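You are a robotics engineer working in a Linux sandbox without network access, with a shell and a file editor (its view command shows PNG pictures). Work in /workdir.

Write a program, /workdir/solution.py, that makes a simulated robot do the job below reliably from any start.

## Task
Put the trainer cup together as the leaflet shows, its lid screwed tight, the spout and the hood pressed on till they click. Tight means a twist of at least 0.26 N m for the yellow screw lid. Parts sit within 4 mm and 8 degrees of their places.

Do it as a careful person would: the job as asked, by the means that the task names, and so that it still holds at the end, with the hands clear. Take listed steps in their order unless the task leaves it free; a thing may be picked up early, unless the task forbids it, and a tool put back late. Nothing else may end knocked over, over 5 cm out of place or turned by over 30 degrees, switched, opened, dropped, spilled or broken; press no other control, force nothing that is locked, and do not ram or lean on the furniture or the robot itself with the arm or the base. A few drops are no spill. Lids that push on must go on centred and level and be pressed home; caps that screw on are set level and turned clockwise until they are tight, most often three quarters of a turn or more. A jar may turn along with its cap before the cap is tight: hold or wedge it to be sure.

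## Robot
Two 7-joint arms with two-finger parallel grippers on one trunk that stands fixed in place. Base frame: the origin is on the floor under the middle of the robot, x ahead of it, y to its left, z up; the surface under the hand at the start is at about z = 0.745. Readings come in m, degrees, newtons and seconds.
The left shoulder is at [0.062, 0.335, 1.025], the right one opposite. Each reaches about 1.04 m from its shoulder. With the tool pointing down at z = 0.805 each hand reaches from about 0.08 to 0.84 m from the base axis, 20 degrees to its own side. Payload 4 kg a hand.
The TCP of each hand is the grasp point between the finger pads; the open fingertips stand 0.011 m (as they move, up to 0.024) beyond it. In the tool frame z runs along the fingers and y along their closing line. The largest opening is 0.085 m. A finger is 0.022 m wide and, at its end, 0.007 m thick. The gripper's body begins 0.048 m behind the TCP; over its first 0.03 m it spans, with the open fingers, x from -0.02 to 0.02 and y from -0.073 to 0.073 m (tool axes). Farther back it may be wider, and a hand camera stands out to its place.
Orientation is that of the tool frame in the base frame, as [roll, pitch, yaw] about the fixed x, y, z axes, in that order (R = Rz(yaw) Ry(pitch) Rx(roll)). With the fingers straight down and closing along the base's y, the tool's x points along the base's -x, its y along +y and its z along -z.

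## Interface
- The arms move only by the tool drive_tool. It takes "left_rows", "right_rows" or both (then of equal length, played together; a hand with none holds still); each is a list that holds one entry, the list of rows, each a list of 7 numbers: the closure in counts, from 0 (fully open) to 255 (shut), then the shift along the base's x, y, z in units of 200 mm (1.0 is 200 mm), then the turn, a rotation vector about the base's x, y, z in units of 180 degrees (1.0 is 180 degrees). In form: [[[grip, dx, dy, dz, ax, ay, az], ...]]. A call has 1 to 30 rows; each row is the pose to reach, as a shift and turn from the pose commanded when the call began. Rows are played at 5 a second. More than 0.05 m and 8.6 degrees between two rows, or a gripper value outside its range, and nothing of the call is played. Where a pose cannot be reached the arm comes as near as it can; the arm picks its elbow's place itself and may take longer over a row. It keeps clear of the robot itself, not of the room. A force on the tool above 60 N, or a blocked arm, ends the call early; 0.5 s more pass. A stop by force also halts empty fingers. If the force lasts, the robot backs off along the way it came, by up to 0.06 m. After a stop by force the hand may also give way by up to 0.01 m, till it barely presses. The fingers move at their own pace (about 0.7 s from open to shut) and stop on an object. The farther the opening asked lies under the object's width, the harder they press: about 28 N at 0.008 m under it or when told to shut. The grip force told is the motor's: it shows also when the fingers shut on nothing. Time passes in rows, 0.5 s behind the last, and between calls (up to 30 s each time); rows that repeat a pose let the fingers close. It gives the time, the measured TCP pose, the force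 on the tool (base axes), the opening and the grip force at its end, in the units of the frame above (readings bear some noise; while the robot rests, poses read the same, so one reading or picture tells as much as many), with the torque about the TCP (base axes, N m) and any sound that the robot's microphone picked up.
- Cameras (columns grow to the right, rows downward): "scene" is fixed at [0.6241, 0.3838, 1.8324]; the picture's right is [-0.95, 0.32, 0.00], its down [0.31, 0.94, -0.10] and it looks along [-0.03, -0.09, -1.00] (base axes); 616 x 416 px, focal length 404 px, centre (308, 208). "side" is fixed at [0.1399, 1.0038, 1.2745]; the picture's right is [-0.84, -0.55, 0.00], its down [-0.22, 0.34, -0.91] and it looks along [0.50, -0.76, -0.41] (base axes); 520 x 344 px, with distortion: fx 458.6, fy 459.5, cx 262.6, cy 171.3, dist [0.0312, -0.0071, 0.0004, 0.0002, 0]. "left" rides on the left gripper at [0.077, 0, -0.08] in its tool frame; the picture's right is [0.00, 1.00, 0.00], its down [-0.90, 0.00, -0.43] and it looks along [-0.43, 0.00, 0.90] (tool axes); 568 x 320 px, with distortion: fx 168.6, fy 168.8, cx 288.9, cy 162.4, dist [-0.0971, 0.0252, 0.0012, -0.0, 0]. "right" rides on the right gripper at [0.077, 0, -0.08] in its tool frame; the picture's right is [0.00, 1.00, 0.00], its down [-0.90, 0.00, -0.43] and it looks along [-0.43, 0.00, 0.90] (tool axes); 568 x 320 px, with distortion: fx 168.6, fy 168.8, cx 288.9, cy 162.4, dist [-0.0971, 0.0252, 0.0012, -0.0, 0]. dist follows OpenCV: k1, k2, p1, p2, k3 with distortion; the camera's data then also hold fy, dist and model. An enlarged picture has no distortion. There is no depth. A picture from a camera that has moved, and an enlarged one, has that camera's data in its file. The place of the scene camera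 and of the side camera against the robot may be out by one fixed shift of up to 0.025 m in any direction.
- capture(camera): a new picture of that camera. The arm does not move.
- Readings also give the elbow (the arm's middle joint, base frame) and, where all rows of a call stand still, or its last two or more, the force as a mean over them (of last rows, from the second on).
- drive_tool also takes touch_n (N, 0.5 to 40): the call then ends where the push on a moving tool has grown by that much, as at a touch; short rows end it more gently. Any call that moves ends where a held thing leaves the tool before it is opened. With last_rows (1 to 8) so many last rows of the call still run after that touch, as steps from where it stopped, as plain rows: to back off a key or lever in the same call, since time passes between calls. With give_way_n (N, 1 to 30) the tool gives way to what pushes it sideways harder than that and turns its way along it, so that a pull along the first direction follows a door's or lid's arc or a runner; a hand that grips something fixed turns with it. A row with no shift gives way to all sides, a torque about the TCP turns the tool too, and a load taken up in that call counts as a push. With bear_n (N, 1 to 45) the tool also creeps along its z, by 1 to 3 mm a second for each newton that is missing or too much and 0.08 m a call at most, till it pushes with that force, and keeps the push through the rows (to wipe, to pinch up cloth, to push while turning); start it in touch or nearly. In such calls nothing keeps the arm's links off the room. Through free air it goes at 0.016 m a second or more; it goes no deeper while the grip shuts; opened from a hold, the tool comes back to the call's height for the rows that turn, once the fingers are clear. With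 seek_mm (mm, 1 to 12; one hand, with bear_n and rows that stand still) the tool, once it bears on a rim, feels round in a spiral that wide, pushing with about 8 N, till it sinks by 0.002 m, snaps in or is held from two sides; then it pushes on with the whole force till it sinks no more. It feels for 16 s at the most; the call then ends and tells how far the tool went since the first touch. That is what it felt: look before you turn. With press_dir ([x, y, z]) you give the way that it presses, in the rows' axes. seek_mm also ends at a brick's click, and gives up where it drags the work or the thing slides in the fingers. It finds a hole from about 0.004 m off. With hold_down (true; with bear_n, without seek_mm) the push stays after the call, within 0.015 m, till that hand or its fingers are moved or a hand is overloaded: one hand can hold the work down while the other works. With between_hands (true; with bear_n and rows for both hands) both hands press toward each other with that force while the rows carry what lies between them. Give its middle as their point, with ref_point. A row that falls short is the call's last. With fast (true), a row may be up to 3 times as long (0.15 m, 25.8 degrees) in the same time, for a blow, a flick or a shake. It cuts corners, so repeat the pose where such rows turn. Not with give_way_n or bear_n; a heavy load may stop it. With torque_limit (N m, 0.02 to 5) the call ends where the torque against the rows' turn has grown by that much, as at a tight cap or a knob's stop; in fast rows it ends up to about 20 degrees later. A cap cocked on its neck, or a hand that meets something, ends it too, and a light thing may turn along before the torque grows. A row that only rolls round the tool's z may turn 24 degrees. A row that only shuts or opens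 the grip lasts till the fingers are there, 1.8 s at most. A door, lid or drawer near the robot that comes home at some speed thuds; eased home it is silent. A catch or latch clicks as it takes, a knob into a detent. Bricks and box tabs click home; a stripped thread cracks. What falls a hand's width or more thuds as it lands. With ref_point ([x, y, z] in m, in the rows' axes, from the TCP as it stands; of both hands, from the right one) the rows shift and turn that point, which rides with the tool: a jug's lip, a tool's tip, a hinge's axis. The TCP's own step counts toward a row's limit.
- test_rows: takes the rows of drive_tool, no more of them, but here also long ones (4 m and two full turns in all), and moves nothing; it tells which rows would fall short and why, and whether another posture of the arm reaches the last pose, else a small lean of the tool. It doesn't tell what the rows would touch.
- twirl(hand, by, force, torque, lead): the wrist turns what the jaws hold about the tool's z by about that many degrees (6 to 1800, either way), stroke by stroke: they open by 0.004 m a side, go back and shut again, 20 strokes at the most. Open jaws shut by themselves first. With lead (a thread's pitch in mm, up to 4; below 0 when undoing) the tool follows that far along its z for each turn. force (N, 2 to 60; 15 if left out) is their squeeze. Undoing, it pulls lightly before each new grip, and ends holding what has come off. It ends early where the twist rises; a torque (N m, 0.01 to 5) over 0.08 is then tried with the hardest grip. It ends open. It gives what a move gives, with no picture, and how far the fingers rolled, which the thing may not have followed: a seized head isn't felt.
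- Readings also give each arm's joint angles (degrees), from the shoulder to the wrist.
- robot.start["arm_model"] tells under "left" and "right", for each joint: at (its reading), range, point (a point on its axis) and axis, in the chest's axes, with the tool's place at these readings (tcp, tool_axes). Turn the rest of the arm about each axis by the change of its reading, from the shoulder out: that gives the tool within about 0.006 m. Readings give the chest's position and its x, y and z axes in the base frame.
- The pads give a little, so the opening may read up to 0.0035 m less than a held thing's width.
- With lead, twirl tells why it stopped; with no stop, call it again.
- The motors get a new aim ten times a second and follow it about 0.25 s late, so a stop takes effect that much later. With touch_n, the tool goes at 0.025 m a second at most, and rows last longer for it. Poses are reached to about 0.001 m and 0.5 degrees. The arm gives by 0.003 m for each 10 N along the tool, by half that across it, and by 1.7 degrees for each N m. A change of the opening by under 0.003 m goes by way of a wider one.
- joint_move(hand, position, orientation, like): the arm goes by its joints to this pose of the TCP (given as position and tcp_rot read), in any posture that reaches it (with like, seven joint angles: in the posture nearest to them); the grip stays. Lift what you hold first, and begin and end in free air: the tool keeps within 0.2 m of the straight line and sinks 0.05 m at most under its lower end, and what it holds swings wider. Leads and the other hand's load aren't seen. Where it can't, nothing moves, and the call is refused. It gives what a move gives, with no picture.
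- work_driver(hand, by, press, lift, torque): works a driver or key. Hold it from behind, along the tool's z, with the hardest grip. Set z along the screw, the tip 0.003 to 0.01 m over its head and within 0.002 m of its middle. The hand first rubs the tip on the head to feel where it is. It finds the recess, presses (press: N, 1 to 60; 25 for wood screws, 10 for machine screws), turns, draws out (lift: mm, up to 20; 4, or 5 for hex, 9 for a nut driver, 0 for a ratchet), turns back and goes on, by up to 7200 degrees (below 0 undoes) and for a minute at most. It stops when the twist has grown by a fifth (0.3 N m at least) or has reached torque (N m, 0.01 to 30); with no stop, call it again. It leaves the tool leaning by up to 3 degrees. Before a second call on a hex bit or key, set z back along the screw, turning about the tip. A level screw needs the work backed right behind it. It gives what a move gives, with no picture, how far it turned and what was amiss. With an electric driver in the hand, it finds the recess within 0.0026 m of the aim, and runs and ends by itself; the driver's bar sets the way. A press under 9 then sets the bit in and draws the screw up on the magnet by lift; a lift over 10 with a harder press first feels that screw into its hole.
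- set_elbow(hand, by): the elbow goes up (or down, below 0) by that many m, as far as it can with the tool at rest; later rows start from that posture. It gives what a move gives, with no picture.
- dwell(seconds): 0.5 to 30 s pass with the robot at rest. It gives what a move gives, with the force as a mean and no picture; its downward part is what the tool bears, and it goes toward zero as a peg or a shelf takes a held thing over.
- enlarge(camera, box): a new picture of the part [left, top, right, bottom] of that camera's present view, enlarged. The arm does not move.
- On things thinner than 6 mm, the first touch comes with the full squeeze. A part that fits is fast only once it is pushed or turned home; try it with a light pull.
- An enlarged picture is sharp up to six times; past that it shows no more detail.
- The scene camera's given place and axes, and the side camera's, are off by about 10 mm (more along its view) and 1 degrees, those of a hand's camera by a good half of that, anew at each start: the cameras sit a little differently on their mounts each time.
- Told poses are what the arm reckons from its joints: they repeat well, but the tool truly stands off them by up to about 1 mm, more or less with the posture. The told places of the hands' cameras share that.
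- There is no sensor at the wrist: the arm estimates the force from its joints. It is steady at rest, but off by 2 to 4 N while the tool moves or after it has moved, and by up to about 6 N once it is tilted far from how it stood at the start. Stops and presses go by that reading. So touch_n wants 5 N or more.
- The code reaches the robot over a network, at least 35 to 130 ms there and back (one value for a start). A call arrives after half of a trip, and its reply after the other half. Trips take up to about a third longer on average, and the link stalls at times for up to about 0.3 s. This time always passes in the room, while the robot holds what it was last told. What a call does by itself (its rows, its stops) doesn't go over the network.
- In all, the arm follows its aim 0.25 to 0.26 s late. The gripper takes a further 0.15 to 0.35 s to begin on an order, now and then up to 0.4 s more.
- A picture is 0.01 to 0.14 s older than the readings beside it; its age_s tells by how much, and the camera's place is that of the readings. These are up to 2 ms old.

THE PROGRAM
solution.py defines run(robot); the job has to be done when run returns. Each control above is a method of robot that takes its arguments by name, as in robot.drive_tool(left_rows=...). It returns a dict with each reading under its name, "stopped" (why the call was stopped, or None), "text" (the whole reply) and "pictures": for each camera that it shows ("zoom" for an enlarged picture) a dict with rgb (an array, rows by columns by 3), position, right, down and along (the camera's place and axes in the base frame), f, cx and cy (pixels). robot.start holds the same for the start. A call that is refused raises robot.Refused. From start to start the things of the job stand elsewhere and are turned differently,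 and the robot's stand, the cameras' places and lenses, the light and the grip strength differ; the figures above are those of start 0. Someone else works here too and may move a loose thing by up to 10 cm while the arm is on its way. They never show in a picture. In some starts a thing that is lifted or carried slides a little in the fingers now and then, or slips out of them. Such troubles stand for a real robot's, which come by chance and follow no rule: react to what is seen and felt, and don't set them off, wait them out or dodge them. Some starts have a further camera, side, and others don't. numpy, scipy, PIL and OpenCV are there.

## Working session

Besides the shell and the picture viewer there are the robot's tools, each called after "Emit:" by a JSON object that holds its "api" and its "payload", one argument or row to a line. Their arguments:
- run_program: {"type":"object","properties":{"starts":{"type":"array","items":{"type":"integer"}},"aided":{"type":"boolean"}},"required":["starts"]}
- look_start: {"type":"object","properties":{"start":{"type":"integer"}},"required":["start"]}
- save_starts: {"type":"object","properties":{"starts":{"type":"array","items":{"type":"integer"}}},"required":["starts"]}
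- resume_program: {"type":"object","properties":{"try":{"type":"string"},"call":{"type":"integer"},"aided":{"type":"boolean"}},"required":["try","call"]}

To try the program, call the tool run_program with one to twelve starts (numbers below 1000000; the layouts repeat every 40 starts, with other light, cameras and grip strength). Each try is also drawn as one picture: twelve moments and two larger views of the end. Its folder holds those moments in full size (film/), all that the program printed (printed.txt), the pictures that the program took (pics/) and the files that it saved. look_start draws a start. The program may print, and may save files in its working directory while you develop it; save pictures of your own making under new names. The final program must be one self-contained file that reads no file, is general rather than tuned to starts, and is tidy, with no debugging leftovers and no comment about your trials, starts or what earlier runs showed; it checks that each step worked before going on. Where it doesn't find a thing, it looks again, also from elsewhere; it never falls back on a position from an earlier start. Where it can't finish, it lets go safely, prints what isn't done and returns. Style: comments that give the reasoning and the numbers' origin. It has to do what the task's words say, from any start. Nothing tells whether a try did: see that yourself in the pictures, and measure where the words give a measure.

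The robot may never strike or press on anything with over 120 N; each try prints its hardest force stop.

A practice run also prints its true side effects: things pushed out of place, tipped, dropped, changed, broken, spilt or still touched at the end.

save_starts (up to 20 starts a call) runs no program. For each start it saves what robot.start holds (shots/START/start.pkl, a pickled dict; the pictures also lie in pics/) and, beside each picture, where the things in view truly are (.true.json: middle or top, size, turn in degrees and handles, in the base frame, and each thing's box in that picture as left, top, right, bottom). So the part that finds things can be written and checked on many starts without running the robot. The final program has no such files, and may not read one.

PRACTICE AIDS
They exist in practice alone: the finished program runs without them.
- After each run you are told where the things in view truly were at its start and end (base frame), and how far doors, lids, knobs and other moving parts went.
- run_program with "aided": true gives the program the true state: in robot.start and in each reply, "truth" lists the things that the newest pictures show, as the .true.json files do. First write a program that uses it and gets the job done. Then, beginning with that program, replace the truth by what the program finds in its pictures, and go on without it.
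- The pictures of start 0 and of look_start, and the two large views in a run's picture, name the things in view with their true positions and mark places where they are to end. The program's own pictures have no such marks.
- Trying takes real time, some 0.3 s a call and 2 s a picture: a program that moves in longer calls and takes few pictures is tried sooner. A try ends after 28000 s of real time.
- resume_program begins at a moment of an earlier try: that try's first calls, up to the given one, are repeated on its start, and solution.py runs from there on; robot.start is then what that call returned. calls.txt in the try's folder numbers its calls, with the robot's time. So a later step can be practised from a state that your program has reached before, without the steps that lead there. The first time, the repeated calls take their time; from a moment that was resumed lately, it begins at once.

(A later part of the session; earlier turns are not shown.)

```bash
cd /workdir && cat dev/p2_find.py dev/p3_arm.py
```

```text
# ---------------------------------------------------------------- finding loose parts

def table_spread(part):
    """A loose part stands on the table or a tray; the seal and the ring may lean on a rim."""
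    tilt = {SEAL: 8, RING: 2}.get(part, 0.2)
    return spread((15, 15, 0 if part is STRAW else 3), (tilt, tilt, 15 if part is RING else 0))


def ground(part, *heights):
    """Brings a loose part's lowest point to a height above the table, or to between two."""
    if part is not STRAW:
        lowest = carry(part.pose, part.points)[:, 2].min() - TABLE
        part.pose = moved(part.pose, UP * (np.clip(lowest, min(heights), max(heights)) - lowest))


def candidates(view, part):
    """Poses that would explain a patch of the part's colour, each with its overlap (0 to 1)."""
    mask = view.mask(part) > 0
    gap = 2 + int(view.f * 0.05) * (part is RING)       # the ring's thin band may not show
    count, labels = cv2.connectedComponents(np.uint8(grown(mask, gap)))
    labels *= mask
    found = []
    for label in np.flatnonzero(np.bincount(labels.ravel(), minlength=count)[1:] > 25) + 1:
        patch = labels == label
        centre = np.argwhere(patch).mean(0)[::-1]
        spot = view.point_at(centre, TABLE + part.height / 2)
        best = (0, None)
        for yaw in range(0, 180, 12) if part is RING else [0]:
            T = pose([*spot[:2], TABLE + TRAY / 2], turn([0, 0, yaw]))
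            for _ in range(2):
                shape = view.silhouette(part, T)
                if not 0.3 < patch.sum() / max(shape.sum(), 1) < 2:
                    break
                T = moved(T, spot - view.point_at(np.argwhere(shape).mean(0)[::-1], spot[2]))
            else:
                shape = view.silhouette(part, T)
                best = max(best, ((shape & patch).sum() / (shape | patch).sum(), T), key=lambda c: c[0])
                continue
            break
        if best[0] > 0.35:
            found.append(best)
    return found


def straw_candidates(views):
    """The straw has no colour, but all views see its bore at one place: a dark dot in a light ring."""
    grid = level_grid((0.25, -0.3), (0.95, 0.9), 1.5 * MM, TABLE + TRAY + STRAW.height)
    dots, seen = [], []
    for view in views:
        light = np.log(view.rgb.min(-1) + 8)
        ring = np.min([view.at(light, grid + step) for step in circles((4.8, 0))[::8]], 0)
        dots.append(cv2.dilate(np.clip(ring - view.at(light, grid), 0, 0.5), np.ones((5, 5))))
        seen.append(view.shows(view.project(grid), 8))
    score = (np.sqrt(dots) * seen).sum(0) / np.maximum(np.sum(seen, 0), min(2, len(views)))
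    score, found = cv2.blur(score, (5, 5)), []
    for _ in range(5):
        row, column = np.unravel_index(score.argmax(), score.shape)
        found.append(pose([*grid[row, column, :2], TABLE + TRAY]))
        cv2.circle(score, (int(column), int(row)), 8, 0, -1)
    return found


def in_sight(views, part):
    return [(view, part) for view in views
            if view.shows(view.project(part.middle()), 5) and len(view.outline(part)[0]) >= 15]


def locate(part, views, near=None):
    """Finds a loose part in the views, within 15 cm of `near` if that is given.

    The leaflet's drawings have the parts' colours too, but neither their outlines nor, taken
    to stand on the table, the same place in different views.
    """
    if part is STRAW:
        guesses = straw_candidates(views)
    else:
        guesses = [T for view in views for _, T in sorted(candidates(view, part), key=lambda c: -c[0])[:3]]
    best = (0, part.pose, part.carrier)
    for T in guesses:
        part.put(T)
        sightings = in_sight(views, part)
        if sightings and (near is None or distance(T[:3, 3], near) < 0.15):
            shares = fit(sightings, {part: table_spread(part)}, (4, 2, 1) if part is STRAW else (8, 4, 2))
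            # Chance edges fit up to half of the straw's outline, so it needs several good views.
            enough = len(shares) >= 3 and np.mean(shares) > 0.54 if part is STRAW else max(shares) > 0.5
            if enough and np.mean(shares) > best[0]:
                ground(part, 0, TRAY)
                best = (np.mean(shares), part.pose, None)
    _, part.pose, part.carrier = best
    part.known |= best[0] > 0
    return best[0] > 0


# ---------------------------------------------------------------- the arms

OPEN = 0.0853                       # the opening at 0 counts; it falls evenly to nothing at 255
WRIST = 0.31                        # from the TCP back to the wrist joint (arm model)
REACH = (0.26, 0.715)               # shoulder to wrist, with 2 cm to spare on both elbow limits


def fingertip(opening):
    """How far the fingertips stand beyond the TCP: they swing on links 57 mm long."""
    return 0.011 + np.sqrt(0.0567 ** 2 - (opening / 2 - 0.005) ** 2) - 0.0425


def block(spans, step):
    """Points that fill a box, given by its x, y and z spans in mm."""
    axes = [np.linspace(a, b, int(np.ceil(abs(b - a) / step)) + 1) for a, b in spans]
    return np.stack(np.meshgrid(*axes), -1).reshape(-1, 3) * MM


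def finger_blocks(opening, step=99):
    """Pad, stiffener and link of each finger, in the tool frame."""
    w, e = opening / 2 / MM, fingertip(opening) / MM
    return [block((x, np.multiply(y, side), z), step) for side in (1, -1) for x, y, z in (
        ((-11, 11), (w, w + 7), (e - 38, e)), ((-8, 8), (w + 7, w + 13), (e - 45, e - 7)),
        ((-18, 18), (w, w + 31), (e - 62, e - 40)))]


# The gripper's body, its base, the camera, its housing and the wrist, each a few mm too large.
HAND = np.vstack([block(spans, 25) for spans in (
    ((-23, 23), (-78, 78), (-97, -47)), ((-60, 45), (-48, 48), (-180, -84)),
    ((45, 103), (-17, 17), (-120, -84)), ((45, 84), (-49, 49), (-175, -140)))]
    + [block(((-55, 55), (-55, 55), (-360, -200)), 55)])
PALM = block(((-22, 22), (-45, 45), (-85, -47)), 99)    # what the hand's own camera sees of its body


def hand_points(opening):
    return np.vstack([HAND, *finger_blocks(opening, 8)])


def column(points):
    """An upright cylinder round the points: x, y, radius, top. Obstacles are kept as these."""
    centre = (points.min(0) + points.max(0)) / 2
    return [*centre[:2], np.hypot(*(points - centre)[:, :2].T).max(), points[:, 2].max()]


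def gaps(points, columns):
    """For each point and column: how far the point is beside it, and how far above it."""
    x, y, radius, top = np.reshape(columns, (-1, 4)).T
    return np.hypot(points[:, :1] - x, points[:, 1:2] - y) - radius, points[:, 2:] - top


def bearing_of(T):
    """The bearing of tool_axes, read from the closing line, which stays about level."""
    return wrap(heading(T[:3, 1]) + 90)


class Arm(Body):
    """One arm. `pose` is where its TCP was measured, `goal` where it was last sent."""

    def __init__(self, robot, hand):
        super().__init__()
        self.robot, self.hand, self.camera = robot, hand, Camera()
        self.readings, self.clicked, self.closure, self.other = {}, False, 0, None
        self.note(robot.start)
        self.lens = robot.start["pictures"][hand]
        self.mount = inverse(self.pose) @ camera_pose(self.lens)
        self.shoulder = np.add(robot.start["chest position"], robot.start["arm_model"][hand]["point"][1])
        self.goal, self.bearing = self.pose, 0      # `bearing` counts on beyond half a turn

    def reading(self, name):
        return self.readings[f"{self.hand}_{name}"]

    def note(self, reply):
        if f"{self.hand}_position" in reply:
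            self.readings = reply
            self.pose = pose(self.reading("position"),
                             Rotation.from_euler("xyz", self.reading("tcp_rot"), degrees=True).as_matrix())

    def call(self, control, **arguments):
        reply = getattr(self.robot, control)(**arguments)
        self.note(reply)
        self.other.note(reply)
        self.clicked |= any(line.startswith("heard") and ("snap" in line or "click" in line)
                            for line in reply["text"].splitlines())
        return reply

    def aim(self, T):
        self.goal = T
        self.bearing += wrap(bearing_of(T) - self.bearing)

    def play(self, poses, **options):
        """Plays one row for each pose. Returns why it stopped early, or None."""
        while poses:
            rows = []
            for T in poses[:30]:
                vector = turn_vector(T[:3, :3] @ self.goal[:3, :3].T)
                if np.linalg.norm(vector) > 155:        # a rotation vector flips over at 180
                    break
                rows.append([self.closure, *map(float, np.r_[(T - self.goal)[:3, 3] / 0.2, vector / 180])])
            reply = self.call("drive_tool", **{f"{self.hand}_rows": [rows]}, **options)
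            if reply["stopped"]:
                self.aim(self.pose)
                return reply["stopped"]
            self.aim(poses[len(rows) - 1])
            poses = poses[len(rows):]
            if "bear_n" in options:                     # the aim has crept on: 0.3 mm for each N
                sunk = self.pose[2, 3] - 0.3 * MM * options["bear_n"] - self.goal[2, 3]
                self.goal, poses = moved(self.goal, UP * sunk), [moved(T, UP * sunk) for T in poses]
        return None

    def drive(self, *targets, step=45 * MM, rest=0, **options):
        """Straight lines through the targets, then `rest` rows to settle."""
        poses = []
        for target in targets:
            start = poses[-1] if poses else self.goal
            shift, vector = (target - start)[:3, 3], turn_vector(target[:3, :3] @ start[:3, :3].T)
            count = int(np.ceil(max(np.linalg.norm(shift) / step, np.linalg.norm(vector) / 8.4, 0.1)))
            poses += [moved(start, shift * k / count, vector * k / count) for k in range(1, count + 1)]
        return self.play(poses + poses[-1:] * rest, **options)

    def move(self, *targets, **options):
        """A drive that nothing should stop."""
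        stopped = self.drive(*targets, **options)
        if stopped:
            raise Trouble(f"the {self.hand} hand was {stopped}")
        if np.linalg.norm((self.pose - self.goal)[:3, 3]) > 0.012:
            self.aim(self.pose)
            raise Trouble(f"the {self.hand} arm fell short")

    def swing(self, T, joints):
        """Goes by the joints, into the posture nearest to the one given."""
        angles = Rotation.from_matrix(T[:3, :3]).as_euler("xyz", degrees=True)
        reply = self.call("joint_move", hand=self.hand, position=T[:3, 3].tolist(), orientation=angles.tolist(), like=joints)
        self.bearing = bearing_of(T)
        self.aim(self.pose)
        if reply["stopped"]:
            raise Trouble(f"the {self.hand} arm was {reply['stopped']}")

    def roll(self, angle):
        """Turns the upright hand about the vertical."""
        count = int(np.ceil(abs(angle) / 90 + 1e-6))
        self.move(*[moved(self.goal, vector=UP * angle * k / count) for k in range(1, count + 1)], rest=1)

    def set_fingers(self, opening, wait=True):
        self.closure = int(np.clip(round(255 * (1 - opening / OPEN)), 0, 255))
        if wait:
            self.play([self.goal] * 2)

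    def asked(self):
        return OPEN * (1 - self.closure / 255)

    def load(self):
        return next((part for part in PARTS if part.carrier is self), None)

    def holds(self, part):
        return abs(self.reading("opening") - part.width) < 3.5 * MM     # the pads give that much

    def shortfall(self, T):
        """The level shift that would bring a pose within the arm's reach."""
        arm = carry(T, -WRIST * UP) - self.shoulder
        level = np.hypot(*arm[:2])
        near, far = np.sqrt(np.maximum(np.square(REACH) - arm[2] ** 2, 0))
        return np.append(arm[:2] / level, 0) * (np.clip(level, near, far) - level)

    def reaches(self, *poses):
        return not any(self.shortfall(T).any() for T in poses)

    def travel(self, target, columns, floor, rest=2):
        """Goes to the target with the hand and its load 2 cm above the floor and the columns."""
        points = np.vstack([hand_points(max(self.reading("opening"), self.asked()))]
                           + [carry(p.pose, p.points[::3]) for p in PARTS if p.carrier is self])
        middle = -10 if self.hand == "left" else 50     # of the bearings that the last joint allows
        swing = middle + wrap(bearing_of(target) - middle) - self.bearing
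        shift = (target - self.goal)[:3, 3]
        tip = turn_vector(turn([0, 0, -swing]) @ target[:3, :3] @ self.goal[:3, :3].T)
        count = int(np.ceil(max(distance(shift, (0, 0)) / 0.04, np.hypot(swing, np.linalg.norm(tip)) / 8, 1)))
        way, heights = [], []
        for t in np.linspace(0, 1, count + 1):
            T = moved(moved(self.goal, shift * t, tip * t), vector=UP * swing * t)
            way.append(moved(T, self.shortfall(T)))
            beside, above = gaps(carry(way[-1], points), columns)
            lowest = min(carry(T, points)[:, 2].min() - floor, above[beside < 0.03].min(initial=1))
            heights.append(T[2, 3] + 0.02 - lowest)
        heights[0], heights[-1] = max(heights[0], self.goal[2, 3]), max(heights[-1], target[2, 3])
        # Rise and sink only once, and beyond the first lift no steeper than 45 degrees.
        heights = np.minimum(np.maximum.accumulate(heights), np.maximum.accumulate(heights[::-1])[::-1])
        run = np.linspace(0, distance(shift, (0, 0)), count + 1)
        heights = (heights - np.abs(run - run[:, None])).max(1)
        way = [moved(T, UP * (height - T[2, 3])) for T, height in zip(way, heights)]
        self.move(*[moved(T, self.shortfall(T)) for T in way + [target]], rest=rest)

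    def look(self, centre=None, radius=None):
        """A view of a ball, or of all that the camera sees. The arm must be at rest and free."""
        size = np.array(self.lens["rgb"].shape[1::-1])
        box = np.r_[0, 0, size]
        if centre is not None:
            local = carry(inverse(self.pose @ self.mount @ self.camera.pose), centre)
            local = local + np.vstack([np.eye(3)[:2], -np.eye(3)[:2]]) * radius
            flat = np.clip(local[:, :2] / np.maximum(local[:, 2:], 0.01), -1.6, 1.6)
            square = (flat ** 2).sum(1, keepdims=True)
            k1, k2 = self.lens["dist"][:2]
            uv = flat * (1 + k1 * square + k2 * square ** 2) * self.lens["f"] + (self.lens["cx"], self.lens["cy"])
            half = size * np.clip((np.ptp(uv, axis=0) / size).max(), 1 / 6, 1) / 2
            middle = np.clip((uv.min(0) + uv.max(0)) / 2, half, size - half)
            box = np.r_[middle - half, middle + half]
        picture = self.call("enlarge", camera=self.hand, box=[int(v) for v in box])["pictures"]["zoom"]
        self.pose = camera_pose(picture) @ inverse(self.mount)      # steadier than the TCP's reading
        fingers = [carry(arm.pose, points) for arm in (self, self.other)
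                   for points in finger_blocks(arm.reading("opening")) + [PALM]]
        return View(picture, self.camera, fingers)
```

```bash
cd /workdir && sed -n 1,330p dev/p4_job.py
```

```text
# ---------------------------------------------------------------- the job

# Places and bearings of the left camera that take in the table from 0.39 m above it. The last
# one looks across the front strip, and its other bearing shows up the camera's mounting error.
SURVEY = [((0.64, 0.55), 30), ((0.64, 0.32), 0), ((0.64, 0.10), -30), ((0.46, 0.06), -90)]
WIDER = [((0.70, 0.70), 45), ((0.42, 0.50), 90), ((0.72, 0.32), 0), ((0.70, -0.08), -40), ((0.40, -0.05), -90)]
# The right hand waits beyond the table's things, or stands by, nearly level, with its elbow out.
PARKED = pose((0.32, -0.35, 1.0), tool_axes(30)), [0, 5, 0, 120, 0, 60, 30]
STANDBY = pose((0.40, -0.05, 1.0), tool_axes(90, 80)), [-35, 80, -70, 125, 60, -15, 45]
# From this posture the left arm reaches the whole table with its joints far from their ends.
READY = pose((0.48, 0.40, 1.04), tool_axes(10)), [-10, 15, 0, 95, 0, 70, 0]
MATE = {RING: CUP, BASKET: CUP, STRAW: BASKET, SEAL: BASKET, LID: CUP, SPOUT: LID, HOOD: LID}
# How far short of its seat (mm) the hand may be stopped. The fingertips may meet the cup first, and
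# the loose parts then drop in by themselves; a part that misses its hole stops much higher.
SHORT = {RING: 8, BASKET: 15, STRAW: 15, SEAL: 4, LID: 3.5, SPOUT: 8, HOOD: 8}
PITCH, TURNS = 4, 540               # the lid's thread: mm a turn, and degrees down to its seat
TIGHT = 0.26                        # N m, from the task
PLAY = 14 * MM                      # how much wider than a part the fingers stand round it
LEAFLET = np.array([np.cos(np.radians(36)), 0, -np.sin(np.radians(36))])    # it leans back so far


def grip_pose(part, bearing, tilt=0):
    """The TCP's pose with the part's axis 8 mm inside the pads, and their end at part.tips."""
    T = part.place()
    axes = turn(-righting(T)) @ tool_axes(bearing, tilt)
    height = part.tips + 8 * MM * np.cos(np.radians(tilt)) + 6 * MM * abs(np.sin(np.radians(tilt)))
    return pose(carry(T, UP * height) - axes[:, 2] * (fingertip(part.width) - 8 * MM), axes)


def held_spread(part):
    """The pads fix a part along their closing line; across it, it may slide and swing."""
    return spread((4, 0.4, 4), (1.5 if part in (SEAL, RING) else 0.6, 6, 6 if part is RING else 0))


def stack():
    return [part for part in PARTS if part is CUP or part.carrier is CUP]


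def stack_top():
    return max(carry(part.place(), part.points)[:, 2].max() for part in stack())


def askew():
    """Degrees by which the handles are off square to the bear, which lies toward the cup's -y."""
    return wrap(heading(RING.place()[:3, 0]) - heading(CUP.place()[:3, 0]), 180)


class Job:
    def __init__(self, robot):
        self.robot, self.left, self.right = robot, Arm(robot, "left"), Arm(robot, "right")
        self.left.other, self.right.other = self.right, self.left
        self.fixtures = []          # columns that are not parts: the straw's peg
        self.views = []             # the first survey
        self.sightings = []         # the parts in it
        self.site = None            # where the cup is put together
        self.watching = False       # whether the right hand is beside the cup
        self.origin = None          # where the part in the left hand was taken from
        self.turned = 0             # degrees that the lid has been turned
        self.fast = set()           # parts that are screwed tight or have clicked

    # ------------------------------------------------------------ getting about

    def columns(self, without=None):
        return self.fixtures + [column(carry(part.place(), piece)) for part in PARTS for piece in part.pieces
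                                if part.known and part is not without and part.carrier is not self.left]

    def right_columns(self):
        """The right hand, from its fingers to its wrist, while it is low over the table."""
        sizes = [(0, 0.05, 0.03), (0.08, 0.08, 0.12), (0.16, 0.055, 0.09), (0.24, 0.05, 0.06), (0.32, 0.06, 0.08)]
        places = [carry(self.right.goal, -back * UP) for back, _, _ in sizes]
        return [[x, y, radius, z + above] for (x, y, z), (_, radius, above) in zip(places, sizes) if self.watching]

    def travel(self, target, rest=2):
        """Empty, the left hand keeps above any loose part; a load it carries low, in case it slips."""
        floor = TABLE + (RIM if self.left.load() else 0.10)
        self.left.travel(target, self.columns() + self.right_columns(), floor, rest)

    def withdraw(self):
        """Takes the empty left hand straight up and away, and its arm into its best posture."""
        left = self.left
        left.aim(left.pose)
        high = moved(left.goal, UP * max(READY[0][2, 3] - left.goal[2, 3], 0))
        left.drive(moved(left.goal, UP * 0.02), step=0.01)
        left.drive(moved(high, left.shortfall(high)))
        left.swing(*READY)

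    def park_right(self):
        if self.watching:
            self.right.travel(STANDBY[0], self.columns(), TABLE, rest=0)
            self.watching = False
            self.right.swing(*PARKED)

    def hold_pose(self, back=0.0):
        """The right hand round the cup, its fingers midway up the gaps inside the handles."""
        across = 90 + (wrap(heading(RING.place()[:3, 0]), 180) if RING.carrier is CUP else 0)
        axes = tool_axes(across, 80)    # 10 degrees down keeps the wrist off the table
        return pose(CUP.position() + UP * 63 * MM - axes[:, 2] * (6 * MM + back), axes)

    def watch(self):
        """Brings the right camera to where it sees the whole cup from the side."""
        if not self.watching:
            self.right.swing(*STANDBY)
            self.watching = True
        target = self.hold_pose(back=0.10)
        if distance(target[:3, 3], self.right.position()) > 0.01:
            self.right.set_fingers(CUP.radius * 2 + 10 * MM, wait=False)
            self.right.travel(target, self.columns(), TABLE, rest=3)

    def over_cup(self, bearing, rest=2):
        self.travel(pose([*CUP.position()[:2], stack_top() + 0.045], tool_axes(bearing)), rest)

    # ------------------------------------------------------------ finding things

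    def survey(self, places):
        views = []
        for (x, y), bearing in places:
            axes = tool_axes(bearing, 8)
            self.travel(pose((x, y, TABLE + 0.39) - axes @ self.left.mount[:3, 3], axes), rest=3)
            views += [self.left.look(), self.left.look(np.array([x - 0.03, y, TABLE]), 0.22)]
        return views

    def calibrate(self, sightings):
        """Parts on a table of known height, seen from several sides, tell how the camera sits."""
        parts = dict.fromkeys(part for _, part in sightings)
        for part in parts:
            ground(part, 0 if part is CUP else TRAY / 2)
        unknown = {part: spread((15, 15, 0.3)) if part is CUP else table_spread(part) for part in parts}
        return fit(sightings, {self.left.camera: spread(5, 0.5), **unknown})

    def explore(self):
        self.right.swing(*PARKED)
        self.left.swing(*READY)
        self.views = self.survey(SURVEY)
        self.left.camera.balance(self.views)
        found = [part for part in PARTS if part is not STRAW and locate(part, self.views)]
        if len(found) < 3:
            raise Trouble("the parts are not on the table")
        self.sightings = [sighting for part in found for sighting in in_sight(self.views, part)]
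        self.calibrate(self.sightings)
        for part in PARTS:
            if not part.known and not locate(part, self.views):
                self.search(part)
        self.fixtures = [[*STRAW.position()[:2], 4 * MM, TABLE + 0.04]]

    def search(self, part):
        """Looks for a part from above its last place, and then over the whole table."""
        x, y = part.position()[:2]
        nearby = [((x + 0.12, y + 0.03), 15), ((x + 0.06, y - 0.08), -45)] if part.known else []
        self.park_right()
        for places in (nearby, WIDER, SURVEY):
            if places and locate(part, self.survey(places)):
                return
        raise Trouble(f"the {part.name} is nowhere to be seen")

    def close_up(self, part):
        return self.left.look(part.middle(), part.size + 8 * MM)

    def measure(self, part, reaches=(8, 4, 2, 1)):
        """A close look at a part that stands free. False if it is not where it was."""
        before, loose = part.pose, part.carrier is None
        if loose:
            ground(part, TRAY / 2)
        if fit([(self.close_up(part), part)], {part: table_spread(part) if loose else spread(3, 5)}, reaches)[0] < 0.5:
            part.pose = before
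            return False
        if loose:
            ground(part, 0, TRAY)
        return True

    def glance(self, around):
        """A wide look for things near a place that someone has moved. Returns the view."""
        view = self.left.look()
        for part in PARTS:
            if part.carrier is None and part is not STRAW and distance(part.position(), around) < 0.25:
                before = part.pose
                if locate(part, [view], near=before[:3, 3]) and distance(part.position(), before[:3, 3]) < 0.012:
                    part.pose = before
        return view

    # ------------------------------------------------------------ picking up

    def rims(self, view, around):
        """Columns along the trays' rims near a place: where the wood ends at something pale."""
        grid = level_grid(around[:2] - 0.06, around[:2] + 0.06, 2 * MM, TABLE + RIM * 0.7)
        coloured = np.any([view.mask(part) for part in PARTS if part is not STRAW], 0)
        pale = ~view.wood() & ~grown(coloured, 3) & (view.rgb.min(-1) > 0.25 * np.median(view.rgb))
        pale = cv2.morphologyEx(np.uint8(view.at(pale, grid) > 0.5), cv2.MORPH_OPEN, np.ones((3, 3)))
        wood = cv2.morphologyEx(np.uint8(view.at(view.wood(), grid) > 0.5), cv2.MORPH_OPEN, np.ones((3, 3)))
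        return [[x, y, 1.5 * MM, TABLE + RIM] for x, y, _ in grid[(pale > 0) & grown(wood, 3)][::2]]

    def plan_grip(self, part, extra=(), blocked=()):
        """The grip with the most room round the hand; tilted only as far as the reach demands."""
        columns = self.columns(without=part)[len(self.fixtures) * (part is STRAW):] + list(extra)
        if part is RING:
            columns += [column(carry(part.place(), piece)) for piece in part.pieces[1:]]
        columns = [c for c in columns if distance(c, part.position()) < 0.25]
        behind = np.array([part.position()[0] + 0.035, 0, TABLE])       # the leaflet may begin here
        points, outward = hand_points(part.width + PLAY), heading(part.position() - self.left.shoulder)
        best = (-np.inf, None)
        for tilt in (0, 10, 20, 30, 40, 50):
            for bearing in outward + np.arange(-120, 121, 10):
                grip = grip_pose(part, bearing, tilt)
                if self.left.reaches(grip, moved(grip, UP * 0.09)):
                    hand = carry(grip, points)
                    room = min(np.maximum(*gaps(hand, columns)).min(initial=0.012),
                               ((behind - hand[points[:, 2] < -0.045]) @ LEAFLET).min())
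                    failed = sum(abs(wrap(bearing - b, 180)) < 35 for b in blocked)
                    score = room / MM - 0.2 * tilt - 0.02 * abs(bearing - outward) - 15 * failed
                    best = max(best, (score, grip), key=lambda choice: choice[0])
        if best[1] is None:
            raise Trouble(f"the {part.name} is out of reach")
        return best[1]

    def pick(self, part):
        left, blocked = self.left, []
        for _ in range(6):
            grip = self.plan_grip(part)
            crowded = np.maximum(*gaps(carry(grip, hand_points(OPEN)), self.right_columns())).min(initial=1) < 0.04
            if crowded and part.carrier is None:
                self.park_right()
            left.set_fingers(part.width + PLAY, wait=False)
            self.travel(moved(grip, UP * 0.09))
            before = part.position()
            view = self.glance(before)
            left.aim(left.pose)
            if distance(part.position(), before) > 0.02:
                continue
            if not self.measure(part):
                self.search(part)
                continue
            grip = self.plan_grip(part, self.rims(view, part.position()) if part.tips < RIM else [], blocked)
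            if abs(wrap(bearing_of(grip) - left.bearing)) > 25:
                self.travel(moved(grip, UP * 0.09), rest=0)
            left.move(moved(grip, UP * 0.07), moved(grip, UP * (part.height - part.tips + 8 * MM)), step=0.03)
            if left.drive(grip, step=5 * MM, rest=2, touch_n=6):
                blocked.append(bearing_of(grip))
            elif self.close_on(part):
                return
            left.move(moved(left.goal, UP * 0.06), step=0.025)
        raise Trouble(f"the {part.name} could not be picked up")

    def close_on(self, part):
        """A last look, since the part may have been moved; then the fingers shut and lift it."""
        left = self.left
        if not self.measure(part, (6, 3, 1.5, 1)):
            return False
        axis = left.pose[:3, :3].T @ part.place()[:3, 2]
        wanted = grip_pose(part, bearing_of(left.pose), np.degrees(np.arctan2(axis[0], -axis[2])))
        error = wanted[:3, 3] - left.position()
        if np.linalg.norm(error) > 8 * MM:
            return False
        if np.linalg.norm(error) > 1.2 * MM:
            left.drive(moved(left.goal, error), step=5 * MM, rest=1, touch_n=6)
        left.set_fingers(part.width - 10 * MM)      # 8 mm under the width is the full squeeze
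        if not left.holds(part):
            left.set_fingers(part.width + PLAY)
            return False
        if part.carrier is None:
            self.origin = part.position()
        part.put(part.place(), left)
        part.pose = moved(part.pose, (0, -carry(part.pose, part.pivot)[1], 0))      # the pads centre it
        left.move(moved(left.goal, UP * (0.05 if part is STRAW else 0.02)), step=0.012)
        return True

    # ------------------------------------------------------------ putting down

    def upright(self, part, foot, bearing):
        """The left hand's pose, with that bearing, that stands the held part upright on `foot`."""
        T = moved(self.left.pose, vector=righting(part.place()))
        T = moved(T, vector=UP * (bearing - bearing_of(T)))
        return moved(T, foot - carry(T, part.pose[:3, 3]))

    def choose_bearing(self, part, foot):
        """The fingers should close about along y, which the camera at the side judges worst."""
        bearings = np.arange(-165, 150, 15)
        if part is RING:    # its handles go along x, square to the bear
            level = moved(self.left.pose, vector=righting(part.place()))
            bearing = bearing_of(level) - heading(level[:3, :3] @ part.pose[:3, 0])
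            bearings = wrap(bearing + np.array([0, 180]) + 10) - 10
        cost = [np.linalg.norm(self.left.shortfall(self.upright(part, foot, b))) / MM * 20
                + abs(wrap(b, 180)) + abs(b) / 6 for b in bearings]
        return bearings[np.argmin(cost)]

    def release(self, part, carrier=None):
        self.left.set_fingers(part.width + PLAY)
        part.put(part.place(), carrier)

    def stand(self, part, foot):
        """Stands the held part on the table."""
        bearing = self.choose_bearing(part, foot)
        self.travel(self.upright(part, foot + UP * (0.05 if part is STRAW else 0.025), bearing))
        self.left.drive(self.upright(part, foot - UP * 0.015, bearing), step=4 * MM, touch_n=6)
        self.release(part)
        part.put(moved(part.place(), UP * (foot[2] - part.position()[2])))

    # ------------------------------------------------------------ the cup

    def choose_site(self):
        """Bare wood near the robot, with room for the right hand to come in from the right."""
        grid = level_grid((0.10, -0.05), (0.65, 0.50), 4 * MM, TABLE)
        wood = np.any([view.at(view.wood(), grid) > 0.5 for view in self.views], 0)
        wood = cv2.morphologyEx(np.uint8(wood), cv2.MORPH_CLOSE, np.ones((3, 3)))
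        room = cv2.distanceTransform(np.pad(wood, 1), cv2.DIST_L2, 5)[1:-1, 1:-1] * 4 * MM
        for x, y, radius, _ in self.columns(without=CUP):
            room = np.minimum(room, np.hypot(grid[..., 0] - x, np.minimum(grid[..., 1] - y, 0)) - radius)
        x, y = grid[..., 0], grid[..., 1]
        score = np.minimum(room, 0.12) - 0.1 * np.abs(y - 0.21)
        score[(x < 0.275) | (x > 0.48) | (y < 0.15) | (y > 0.28)] = -1      # where both arms work well
        best = np.unravel_index(score.argmax(), score.shape)
        if room[best] < 0.045:
            raise Trouble("there is no free place for the cup")
        return grid[best]

    def place_cup(self):
        """Stands the cup on its site, and sets both cameras by it."""
        left, right = self.left, self.right
        if CUP.carrier is left or self.site is None or distance(CUP.position(), self.site) > 0.03:
            if CUP.carrier is not left:
                self.pick(CUP)
            self.site = self.choose_site()
            self.stand(CUP, self.site)
        sightings = [sighting for sighting in self.sightings if sighting[1] is not CUP]
        for bearing in (-100, 80):
            self.over_cup(bearing, rest=3)
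            sightings.append((left.look(CUP.middle(), 0.07), CUP))
        if fit(sightings[-1:], {CUP: table_spread(CUP)})[0] < 0.5 or min(self.calibrate(sightings)[-2:]) < 0.5:
            raise Trouble("the cup is not where it was put")
        CUP.put(pose([*CUP.position()[:2], TABLE]))
        self.watch()
```

```bash
cd /workdir && sed -n 331,640p dev/p4_job.py; cat dev/trace.py
```

```text
        right.camera.balance([right.look()])
        if fit([(right.look(CUP.middle(), 0.075), CUP)], {right.camera: spread(5, 0.5)}, (12, 6, 3, 1.5, 1))[0] < 0.5:
            raise Trouble("the right camera does not see the cup")

    def bear_angle(self):
        """Degrees from the cup's -y side to the bear on its label, or None if that is not in view."""
        view = self.right.look(CUP.middle(), 0.07)
        if fit([(view, CUP)], {CUP: spread((2, 1, 0))})[0] < 0.4:
            raise Trouble("the cup is not where it was")
        # The bear is 60 degrees wide and 22 to 54 mm up; it fills 0.3 of this patch.
        angle, height = np.meshgrid(np.radians(np.arange(-60, 61)), np.arange(20, 56) * MM)
        surface = np.dstack([CUP.radius * np.sin(angle), -CUP.radius * np.cos(angle), height]) + CUP.position()
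        brown = view.at(view.chroma()[..., 0] > 0.3, surface) > 0.5
        if brown.mean() < 0.02:
            return None
        middle = np.degrees(angle[brown].mean())
        return middle + np.sign(middle) * 100 * max(0.26 - brown.mean(), 0)     # part may be round the side

    def face_bear(self):
        """Turns the bear to the right camera, so that the right hand can get between the handles."""
        left = self.left
        for _ in range(7):
            angle = self.bear_angle()
            if angle is not None and abs(angle) < 4:
                return
            angle = 150 if angle is None else angle
            grip = grip_pose(CUP, angle / 2 - 10)
            left.set_fingers(CUP.width + PLAY, wait=False)
            if left.pose[2, 3] > grip[2, 3] + 0.01:
                self.over_cup(bearing_of(grip), rest=0)
                if left.drive(grip, step=5 * MM, rest=1, touch_n=6):
                    raise Trouble("the left hand cannot get round the cup")
            else:
                left.roll(bearing_of(grip) - left.bearing)
            left.set_fingers(CUP.width - 10 * MM)
            left.roll(-angle)
            left.set_fingers(CUP.width + PLAY)
        raise Trouble("the cup's bear label was not found")

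    def read_cup_turn(self):
        """False if the bear is too far round the side to be read well."""
        angle = self.bear_angle()
        if angle is not None:
            CUP.put(pose(CUP.position(), turn(UP * angle)))
        return angle is not None and abs(angle) < 15

    def find_cup(self):
        """Finds the cup again, with all that is on it, by the colour of its topmost part."""
        top, before = [part for part in stack() if part is not STRAW][-1], CUP.pose
        x, y = CUP.position()[:2]
        grid = level_grid((x - 0.15, y - 0.15), (x + 0.15, y + 0.15), 2 * MM, carry(top.place(), top.pivot)[2])
        for place in (((x + 0.14, y + 0.03), 0), ((x + 0.08, y + 0.12), 60)):
            view = self.survey([place])[0]
            patch = view.at(view.mask(top), grid) > 0.5
            if patch.sum() < 30:
                continue
            centre = np.append(np.median(grid[patch], 0)[:2], TABLE)
            view, fits = self.left.look(centre + UP * 0.07, 0.10), []
            for yaw in (0, 15, -15, 30, -30, 45, -45, 60, -60, 75, -75, 90) if RING.carrier is CUP else [0]:
                CUP.put(pose(centre, turn(UP * yaw) @ before[:3, :3]))
                shares = fit(in_sight([view], top) + in_sight([view], RING) * (RING.carrier is CUP) or [(view, CUP)],
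                             {CUP: spread((15, 15, 0), (0, 0, 8))}, (20, 12, 6, 3, 1.5))
                fits.append((np.mean(shares), CUP.pose))
            share, CUP.pose = max(fits, key=lambda choice: choice[0])
            if share > 0.5:
                return True
        CUP.pose = before
        return False

    # ------------------------------------------------------------ joining a part to the cup

    def compare(self, part, limits):
        """Fits the part and the cup in both cameras at once, so that the cameras' errors cancel."""
        cameras = [self.left.camera, self.right.camera]
        before = {body: body.pose for body in (*cameras, CUP, part)}
        foot = part.position()
        low, high = TABLE + 0.045, max(foot[2] + min(part.height, 0.06), stack_top()) + 0.01
        views = [self.right.look(np.append(foot[:2], (low + high) / 2), max((high - low) / 2, 0.045)),
                 self.left.look((part.middle() * 2 + CUP.middle()) / 3, max(part.radius + 0.025, 0.055))]
        sightings = [(view, p) for p in [part] + [p for p in stack() if p not in (part, STRAW)] for view in views]
        unknown = {part: limits, CUP: spread((3, 3, 0), (0, 0, 0 if part is RING else 3)),
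                   **{camera: spread(0.4, 0.15) for camera in cameras}}
        side, above, cup = refit(sightings, unknown, part)
        seen = side > 0.5 and above > 0.3 and cup > 0.4
        for body in cameras if seen else before:
            body.pose = before[body]
        return seen

    def seat_height(self, part):
        return part.seat + (PITCH * MM * max(TURNS - self.turned, 0) / 360 if part is LID else 0)

    def seat(self, part):
        """Where the part's foot comes to rest when it is put on."""
        return np.append(MATE[part].position()[:2], TABLE + self.seat_height(part))

    def offer(self, part, nudge):
        """Lines the held part up above its seat and lowers it. True if it went all the way."""
        left = self.left
        lift = UP * (stack_top() + 0.008 - self.seat(part)[2] - (0.048 if part is RING else 0))
        bearing = self.choose_bearing(part, self.seat(part))
        # It comes in higher at first, as it may have slid down in the fingers.
        self.travel(self.upright(part, self.seat(part) + lift + UP * 0.012, bearing), rest=3)
        self.watch()
        if part is RING and not self.read_cup_turn():
            raise Trouble("the cup has turned")
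        for look in range(5):
            if not self.compare(part, held_spread(part)):
                raise Trouble(f"the {part.name} or the cup is not where it should be")
            left.aim(left.pose)
            if part is RING:
                bearing -= askew()
            off, tilt = distance(part.position(), self.seat(part) + nudge), lean(part.place())
            left.move(self.upright(part, self.seat(part) + lift + nudge, bearing), step=0.01, rest=2)
            if look and off < 2 * MM and tilt < 2:
                break
        home = self.upright(part, self.seat(part) + nudge, bearing)
        left.clicked = False
        left.drive(moved(home, -UP * 4 * MM), step=5 * MM, touch_n=6)
        if not left.holds(part):
            raise Trouble(f"the {part.name} has left the fingers")
        down = left.pose[2, 3] - home[2, 3] < SHORT[part] * MM
        return self.press(part, down) if part in (SPOUT, HOOD) else down

    def press(self, part, down):
        """Presses a part that is down on its seat harder and harder, till it clicks."""
        left = self.left
        for force in (12, 20, 28):
            if down and not left.clicked:
                left.drive(left.goal, rest=4, bear_n=force)
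        if left.clicked:
            self.fast.add(part)
        left.drive(left.pose)
        return left.clicked

    def sits(self, part):
        """Whether the part, let go, is in its place: well within the task's 4 mm and 8 degrees."""
        self.over_cup(self.left.bearing)
        self.watch()
        if part in (RING, LID):
            self.read_cup_turn()
        tilt = 0.5 if part is STRAW else 2.5     # only the straw's top shows, and its collar lies flat
        seen = self.compare(part, spread((2, 1.2, 3), (tilt, tilt, 6 if part is RING else 0)))
        miss, slack = part.position() - self.seat(part), 1.6 if part in self.fast else 1
        return (seen and np.hypot(*miss[:2]) < 3 * MM * slack and abs(miss[2]) < 2.5 * MM * slack
                and lean(part.place()) < 4 * slack and (part is not RING or abs(askew()) < 5))

    def join(self, part):
        if part.carrier is CUP and self.sits(part):
            return
        if part in self.fast:       # pulling at it would lift the whole cup
            raise Trouble(f"the {part.name} has clicked, but is not seen in its place")
        if part.carrier is not self.left:
            if part is RING and RING.carrier is None:
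                self.watch()
                self.face_bear()
            self.pick(part)
        # Further tries are shifted along y, which the cameras judge worst.
        if not any(self.offer(part, np.array([0, nudge * MM, 0])) for nudge in (0, 1.2, -1.2, 2.4, -2.4)):
            raise Trouble(f"the {part.name} does not go on")
        self.release(part, CUP)
        if part in self.fast:
            part.put(pose(self.seat(part)), CUP)
        if not self.sits(part):
            raise Trouble(f"the {part.name} does not sit right")

    # ------------------------------------------------------------ screwing the lid on

    def let_cup_go(self):
        if self.right.closure == 255:
            self.right.set_fingers(CUP.radius * 2 + 10 * MM)
            self.right.move(moved(self.right.goal, -0.10 * self.right.goal[:3, 2]), step=0.02, rest=2)

    def hold_cup(self):
        right = self.right
        right.move(self.hold_pose(back=0.04), step=0.02)
        if right.drive(self.hold_pose(), step=5 * MM, rest=1, touch_n=8):
            right.move(self.hold_pose(back=0.10), step=0.02)
            raise Trouble("the right hand cannot get round the cup")
        right.set_fingers(0)
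        if abs(right.reading("opening") - 2 * CUP.radius) > 3.5 * MM:
            raise Trouble("the right hand has not got hold of the cup")

    def run_down(self):
        """Spins the lid down its thread, to 15 degrees before the seat."""
        left = self.left
        while self.turned < TURNS - 20:
            reply = left.call("twirl", hand="left", by=TURNS - 15 - self.turned, force=20, torque=TIGHT, lead=PITCH)
            self.turned += reply["fingers rolled"]
            left.aim(left.pose)
            left.bearing = wrap(left.bearing + 10) - 10
            if reply["fingers rolled"] < 5:
                raise Trouble("the lid has jammed on its thread")
        if left.bearing < -60:
            left.roll(-left.bearing)

    def twist(self):
        """The torque between the hands, with some offset. One reading is 0.1 N m off, so it takes five."""
        readings = [self.left.call("dwell", seconds=0.5) for _ in range(5)]
        return np.mean([reply["left_torque"][2] - reply["right_torque"][2] for reply in readings]) / 2

    def tighten(self):
        """Turns on in steps that add 0.2 N m at most, till the twist is surely enough.

        A weak grip lets the cup slip not far above that, so the hand also presses it on the table.
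        """
        left = self.left
        left.set_fingers(0)
        slack, twists = [self.twist()], []
        while left.bearing > -150 and np.sum(np.greater(twists, 0.2)) < 7:
            left.move(moved(left.goal, vector=-5 * UP), bear_n=7)
            self.turned += 5
            if self.turned < TURNS:
                slack.append(self.twist())
                continue
            twists.append(self.twist() - np.mean(slack))
            # The twist only grows, so the mean of the last few stands in; more of them need less margin.
            if any(np.mean(twists[-k:]) > TIGHT + 0.2 / k for k in range(2, len(twists) + 1)):
                return True
        return len(twists) >= 5 and np.mean(twists[-5:]) > TIGHT

    def screw(self):
        left = self.left
        if LID not in self.fast:
            self.over_cup(135, rest=0)      # from here the wrist has the longest way clockwise
            self.watch()
            self.read_cup_turn()
            if not self.compare(LID, spread((1, 1, 2))):
                raise Trouble("the cup is not where it was")
            self.hold_cup()
            left.set_fingers(LID.width + PLAY, wait=False)
            if left.drive(grip_pose(LID, 135), step=5 * MM, rest=1, touch_n=6):
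                raise Trouble("the left hand cannot get round the lid")
            self.run_down()
            if self.tighten():
                self.fast.add(LID)
            LID.pose = pose([*LID.pose[:2, 3], LID.seat])
            left.set_fingers(LID.width + PLAY)
            self.let_cup_go()
            self.withdraw()
        if LID not in self.fast:
            raise Trouble("the lid does not get tight")
        if not self.sits(LID):
            raise Trouble("the lid is tight but not down on its seat")

    # ------------------------------------------------------------ the order of work

    def recover(self, let_go):
        """After a mishap: gets both hands clear, and looks where the cup is now."""
        left, part = self.left, self.left.load()
        left.aim(left.pose)
        self.right.aim(self.right.pose)
        if part and not left.holds(part):       # it has slipped out, over the cup perhaps onto it
            if part is not CUP and distance(part.position(), CUP.position()) < 0.02:
                part.put(pose(self.seat(part)), CUP)
            else:
                part.put(pose([*part.position()[:2], TABLE]))
        elif part in self.fast:
            self.release(part, CUP)
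        elif part and let_go:
            left.drive(moved(left.goal, UP * 0.02), step=0.01)
            self.stand(part, self.origin)
        elif not part and left.reading("opening") > left.asked() + 3 * MM:
            left.set_fingers(left.reading("opening") + PLAY)
        self.let_cup_go()
        self.withdraw()
        if self.site is not None and CUP.carrier is None and not left.load():
            self.find_cup()

    def steps(self):
        yield "finding the parts", self.explore
        yield "standing the cup", self.place_cup
        for part in PARTS[1:]:
            yield f"putting on the {part.name}", lambda part=part: self.join(part)
            if part is LID:
                yield "tightening the lid", self.screw

    def work(self):
        """Takes each step, up to five times. Returns the names of the steps that are not done."""
        steps = list(self.steps())
        for index, (name, step) in enumerate(steps):
            for attempt in range(5):
                try:
                    if attempt:     # a first mishap is no reason to give up a good grip
                        self.recover(let_go=attempt > 1 and self.left.load() is not STRAW)
                    step()
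                    break
                except (Trouble, self.robot.Refused) as trouble:
                    print(f"While {name}: {trouble}.")
            else:
                return [name for name, _ in steps[index:]]
        return []


def run(robot):
    job = Job(robot)
    left_over = job.work()
    try:
        job.recover(let_go=True) if left_over else job.withdraw()
        job.park_right()
    except (Trouble, robot.Refused) as trouble:
        print("Clearing the hands:", trouble)
    print("Not done: " + ", ".join(left_over) if left_over else "The trainer cup is together.")


# ================================================================ DEV TRACE (not in the final file)
import pickle as _pk, time as _tm, traceback as _tb, os as _os
_N={'cup':'blue trainer cup','handle ring':'orange handle ring','fruit basket':'green fruit basket','straw':'white inner straw','seal ring':'pink seal ring','screw lid':'yellow screw lid','spout':'teal spout','hood':'purple hood'}
_T={}; _S={'clock':0,'n':0,'depth':0,'fits':0}; _LOG=open('trace.txt','w'); _FITS=[]
np.set_printoptions(precision=1,suppress=True,linewidth=220)
def _log(*a): print('%6.1f #%-3d'%(_S['clock'],_S['n']),' '*_S['depth'],*a,file=_LOG,flush=True)
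def _nm(x):
    if isinstance(x,Part): return x.name
    if isinstance(x,np.ndarray): return str((x[:3,3]*1000).round())+' b%.0f'%bearing_of(x)+' t%.0f'%(180-lean(x)) if x.shape==(4,4) else str(x*1000)
    return repr(x)[:40]
class _Robot:
    def __init__(s,r): s._r=r; s.start=r.start; s.Refused=r.Refused
    def __getattr__(s,k):
        def f(**kw):
            try: r=getattr(s._r,k)(**kw)
            except s._r.Refused as e: _log('REFUSED',k,e); raise
            _S['n']+=1; _S['clock']=r.get('clock',_S['clock'])
            for t in r.get('truth') or []: _T[t['name']]=dict(t,n=_S['n'])
            notes=[l[:150] for l in r['text'].split('\n') if not l.startswith(('clock','left_','right_','chest','left joints allow','right joints allow','taken','stopped'))]
            if k!='enlarge' and k!='dwell':
                h='left' if 'left_rows' in kw or kw.get('hand')=='left' else 'right'
                _log('.',k[:5],h[0],len(kw.get(h+'_rows',[[]])[0]),{a:b for a,b in kw.items() if a in('touch_n','bear_n','torque_limit')} or '',np.array(r[h+'_position'])*1000,'o%.1f g%.0f'%(r[h+'_opening']*1000,r[h+'_gripper_force']),'F',np.array(r[h+'_ft_force']),'q',np.array(r[h+'_joint angles']).round().astype(int),(r['stopped'] or '')[:90],notes or '')
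            return r
        return f
def _err(p):
    t=_T.get(_N[p.name])
    if t is None or t['n']<_S['n']-5: return ''
    return 'err%s tilt %.1f/%s'%((p.middle()-t['centre'])*1000,lean(p.place()),t['tilt'])+(' yaw %.1f/%s'%(heading(p.place()[:3,0]),t['yaw']) if p in (RING,CUP) else '')
def _overlay(view,parts):
    im=np.clip(view.rgb,0,255).astype('u1').copy()
    for part in parts:
        p,uv,n=view.outline(part); o,seen=view.edges(part,uv,n,4)
        for q,a,s in zip(uv,o,seen):
            cv2.circle(im,tuple(map(int,q*8)),8,(0,255,0) if s and abs(a)<1.2 else (255,255,0) if s and abs(a)<2.5 else (255,0,0),-1,cv2.LINE_AA,3)
    return im
_fit=fit
def fit(sightings,unknown,reaches=(8,4,2,1)):
    if _S.get('quiet'): return _fit(sightings,unknown,reaches)
    return _report(sightings,unknown,_fit(sightings,unknown,reaches))
def _report(sightings,unknown,shares,note=''):
    _S['fits']+=1
    views=list(dict.fromkeys(v for v,_ in sightings))
    _log('FIT',_S['fits'],' '.join('%s%.2f'%(p.name.split()[-1][:2],s) for (v,p),s in zip(sightings,shares))+note)
    for b in unknown:
        if isinstance(b,Camera): _log('     cam',b.pose[:3,3]*1000,turn_vector(b.pose[:3,:3])*10)
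        else: _log('     ',b.name,b.position()*1000,'lean %.1f'%lean(b.place()),_err(b),('held %s %s'%(carry(b.pose,b.pivot)*1000,np.degrees(b.pose[:2,2])) if isinstance(b.carrier,Arm) else ''))
    _os.makedirs('fits',exist_ok=True)
    cv2.imwrite('fits/%03d.jpg'%_S['fits'],np.hstack([cv2.copyMakeBorder(i,0,330-i.shape[0],0,0,0) for i in [_overlay(v,[p for w,p in sightings if w is v]) for v in views]])[...,::-1])
    return shares
_refit=refit
def refit(sightings,unknown,part):
    _S['quiet']=True; t0=_tm.time()
    try: r=_refit(sightings,unknown,part)
    finally: _S['quiet']=False
    _report(sightings,unknown,r,' %.1fs'%(_tm.time()-t0)); return r
_locate=locate
def locate(part,views,*a,**k):
    _S['quiet']=True
    try: r=_locate(part,views,*a,**k)
    finally: _S['quiet']=False
    _log('locate',part.name,r,part.position()*1000,'lean %.0f'%lean(part.place()),_err(part)); return r
_View=View.__init__
def _vi(s,picture,camera,fingers):
    _View(s,picture,camera,fingers)
    _FITS.append(dict(n=_S['n'],zoom=picture,mount=camera.pose,cast=camera.cast,fingers=fingers,truth=dict(_T),parts={p.name:p.place() for p in PARTS}))
View.__init__=_vi
def _wrap(name):
    f=getattr(Job,name)
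    def g(s,*a,**k):
        _log('>',name,*[_nm(x) for x in a if not isinstance(x,(list,View))]); _S['depth']+=1
        try:
            r=f(s,*a,**k)
        except Exception as e:
            _S['depth']-=1; _log('! ',name,repr(e)[:200]); raise
        _S['depth']-=1
        if r is not None and not isinstance(r,(list,View)): _log('<',name,_nm(r))
        return r
    setattr(Job,name,g)
for _k in ('explore','search','pick','plan_grip','close_on','stand','choose_site','bear_angle','offer','press','sits','join','screw','twist','park_right','recover','tighten','place_cup','face_bear','withdraw','find_cup'):
    if hasattr(Job,_k): _wrap(_k)
_run=run
def run(robot):
    t0=_tm.time()
    try: _run(_Robot(robot))
    except Exception: _log(_tb.format_exc()); print(_tb.format_exc()[-600:])
    _pk.dump(_FITS,open('views.pkl','wb')); print('real %.0f cpu %.0f'%(_tm.time()-t0,_tm.process_time()))
```

```bash
cd /workdir && ls runs | tail -8; cat dev/exp_lid.py; cat runs/029*/printed.txt | head -70; cat dev/t_lid.py
```

```text
027_start94
027_start95
027_start96
027_start97
027_start98
027_start99
028_start96
029_start96
import numpy as np, time
np.set_printoptions(precision=2,suppress=True)
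class B:
    def __init__(s,robot,zero): s.r=robot; s.zero=zero
    def yaw(s):
        T={t['name']:t for t in (s.r.enlarge(camera='right',box=[100,0,468,250]).get('truth') or [])}
        c,l=T['blue trainer cup'],T['yellow screw lid']
        return 'cup %.0f %s lid-cup %.0f'%(c['yaw'],c['centre'][:2],360+(s.zero-(l['yaw']-c['yaw']))%360)
    def tw(s,n=3):
        R=[s.r.dwell(seconds=.5) for _ in range(n)]
        a=np.array([(r['left_torque'][2],r['right_torque'][2]) for r in R])
        return 'T %s sd %s yaw %.1f z %.1f g %.0f %.0f Fz %.0f %.0f'%(a.mean(0),a.std(0),R[-1]['left_tcp_rot'][2],R[-1]['left_position'][2]*1000,R[-1]['left_gripper_force'],R[-1]['right_gripper_force'],R[-1]['left_ft_force'][2],R[-1]['right_ft_force'][2])
    def stroke(s,a,pace,**k):
        n=int(np.ceil(a/pace)); r=s.r.drive_tool(left_rows=[[[255,0,0,0,0,0,-a*(i+1)/n/180] for i in range(n)]],**k)
        print(a,pace,k,r['stopped'],s.tw(),s.yaw(),[l for l in r['text'].split('\n') if l.startswith('heard')])
5 5 {} None T [0.16 0.06] sd [0.22 0.28] yaw -58.3 z 874.4 g 20 21 Fz -0 3 cup -2 [0.28, 0.21] lid-cup 549 []
5 5 {} None T [0.06 0.1 ] sd [0.19 0.18] yaw -63.7 z 874.7 g 20 21 Fz -2 3 cup -2 [0.28, 0.21] lid-cup 549 []
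5 5 {} None T [0.08 0.17] sd [0.13 0.17] yaw -68.1 z 874.7 g 19 21 Fz 2 2 cup -2 [0.28, 0.211] lid-cup 550 []
held T [ 0.13 -0.05] sd [0.15 0.28] yaw -68.2 z 874.7 g 19 20 Fz 4 4 
free T [-0.13  0.29] sd [0.01 0.04] yaw -68.1 z 874.7 g 0 20 Fz 0 4 cup -2 [0.28, 0.21] lid-cup 550
5 5 {'bear_n': 3.5} None T [ 0.41 -0.22] sd [0.1  0.13] yaw -73.0 z 874.8 g 21 21 Fz 1 2 cup -6 [0.28, 0.21] lid-cup 550 []
5 5 {'bear_n': 3.5} None T [ 0.29 -0.  ] sd [0.09 0.04] yaw -78.3 z 874.7 g 21 20 Fz 5 3 cup -11 [0.28, 0.21] lid-cup 550 []
5 5 {'bear_n': 3.5} None T [ 0.54 -0.13] sd [0.09 0.1 ] yaw -83.0 z 874.5 g 21 19 Fz 4 2 cup -13 [0.28, 0.21] lid-cup 551 []
held T [ 0.31 -0.01] sd [0.12 0.21] yaw -83.4 z 874.5 g 21 19 Fz 4 2 
free T [-0.11  0.45] sd [0.05 0.02] yaw -83.3 z 874.5 g 0 19 Fz -1 1 cup -12 [0.28, 0.21] lid-cup 552
20 1.5 {} None T [ 0.37 -0.  ] sd [0.18 0.14] yaw -82.2 z 875.7 g 20 19 Fz 2 4 cup -13 [0.28, 0.209] lid-cup 552 []
held T [0.23 0.  ] sd [0.15 0.21] yaw -82.3 z 875.6 g 20 19 Fz 3 4 
free T [-0.07  0.09] sd [0.02 0.02] yaw -82.8 z 875.2 g 0 20 Fz -1 6 cup -12 [0.28, 0.209] lid-cup 553
24 8 {} None T [ 0.36 -0.13] sd [0.1  0.09] yaw -106.2 z 875.7 g 21 19 Fz -2 5 cup -14 [0.28, 0.209] lid-cup 553 []
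held T [0.21 0.02] sd [0.15 0.15] yaw -106.3 z 875.6 g 20 19 Fz 0 3 
free T [-0.1   0.56] sd [0.01 0.01] yaw -106.8 z 874.9 g 0 19 Fz -1 3 cup -14 [0.28, 0.209] lid-cup 552
import sys; sys.path.insert(0,'/workdir/dev')
from t_shape import *
for run in sys.argv[1:]:
    last=None
    for f in views_of(run):
        t=f['truth']; l=t.get(N['screw lid']); c=t.get(N['cup']); r=t.get(N['handle ring'])
        if l and abs(l['centre'][0]-c['centre'][0])<.01 and abs(l['centre'][1]-c['centre'][1])<.01:
            s=(l['yaw'],c['yaw'],(l['yaw']-c['yaw'])%360,r['yaw'],l['centre'][2])
            if s!=last: print(run,f['n'],s)
            last=s
```

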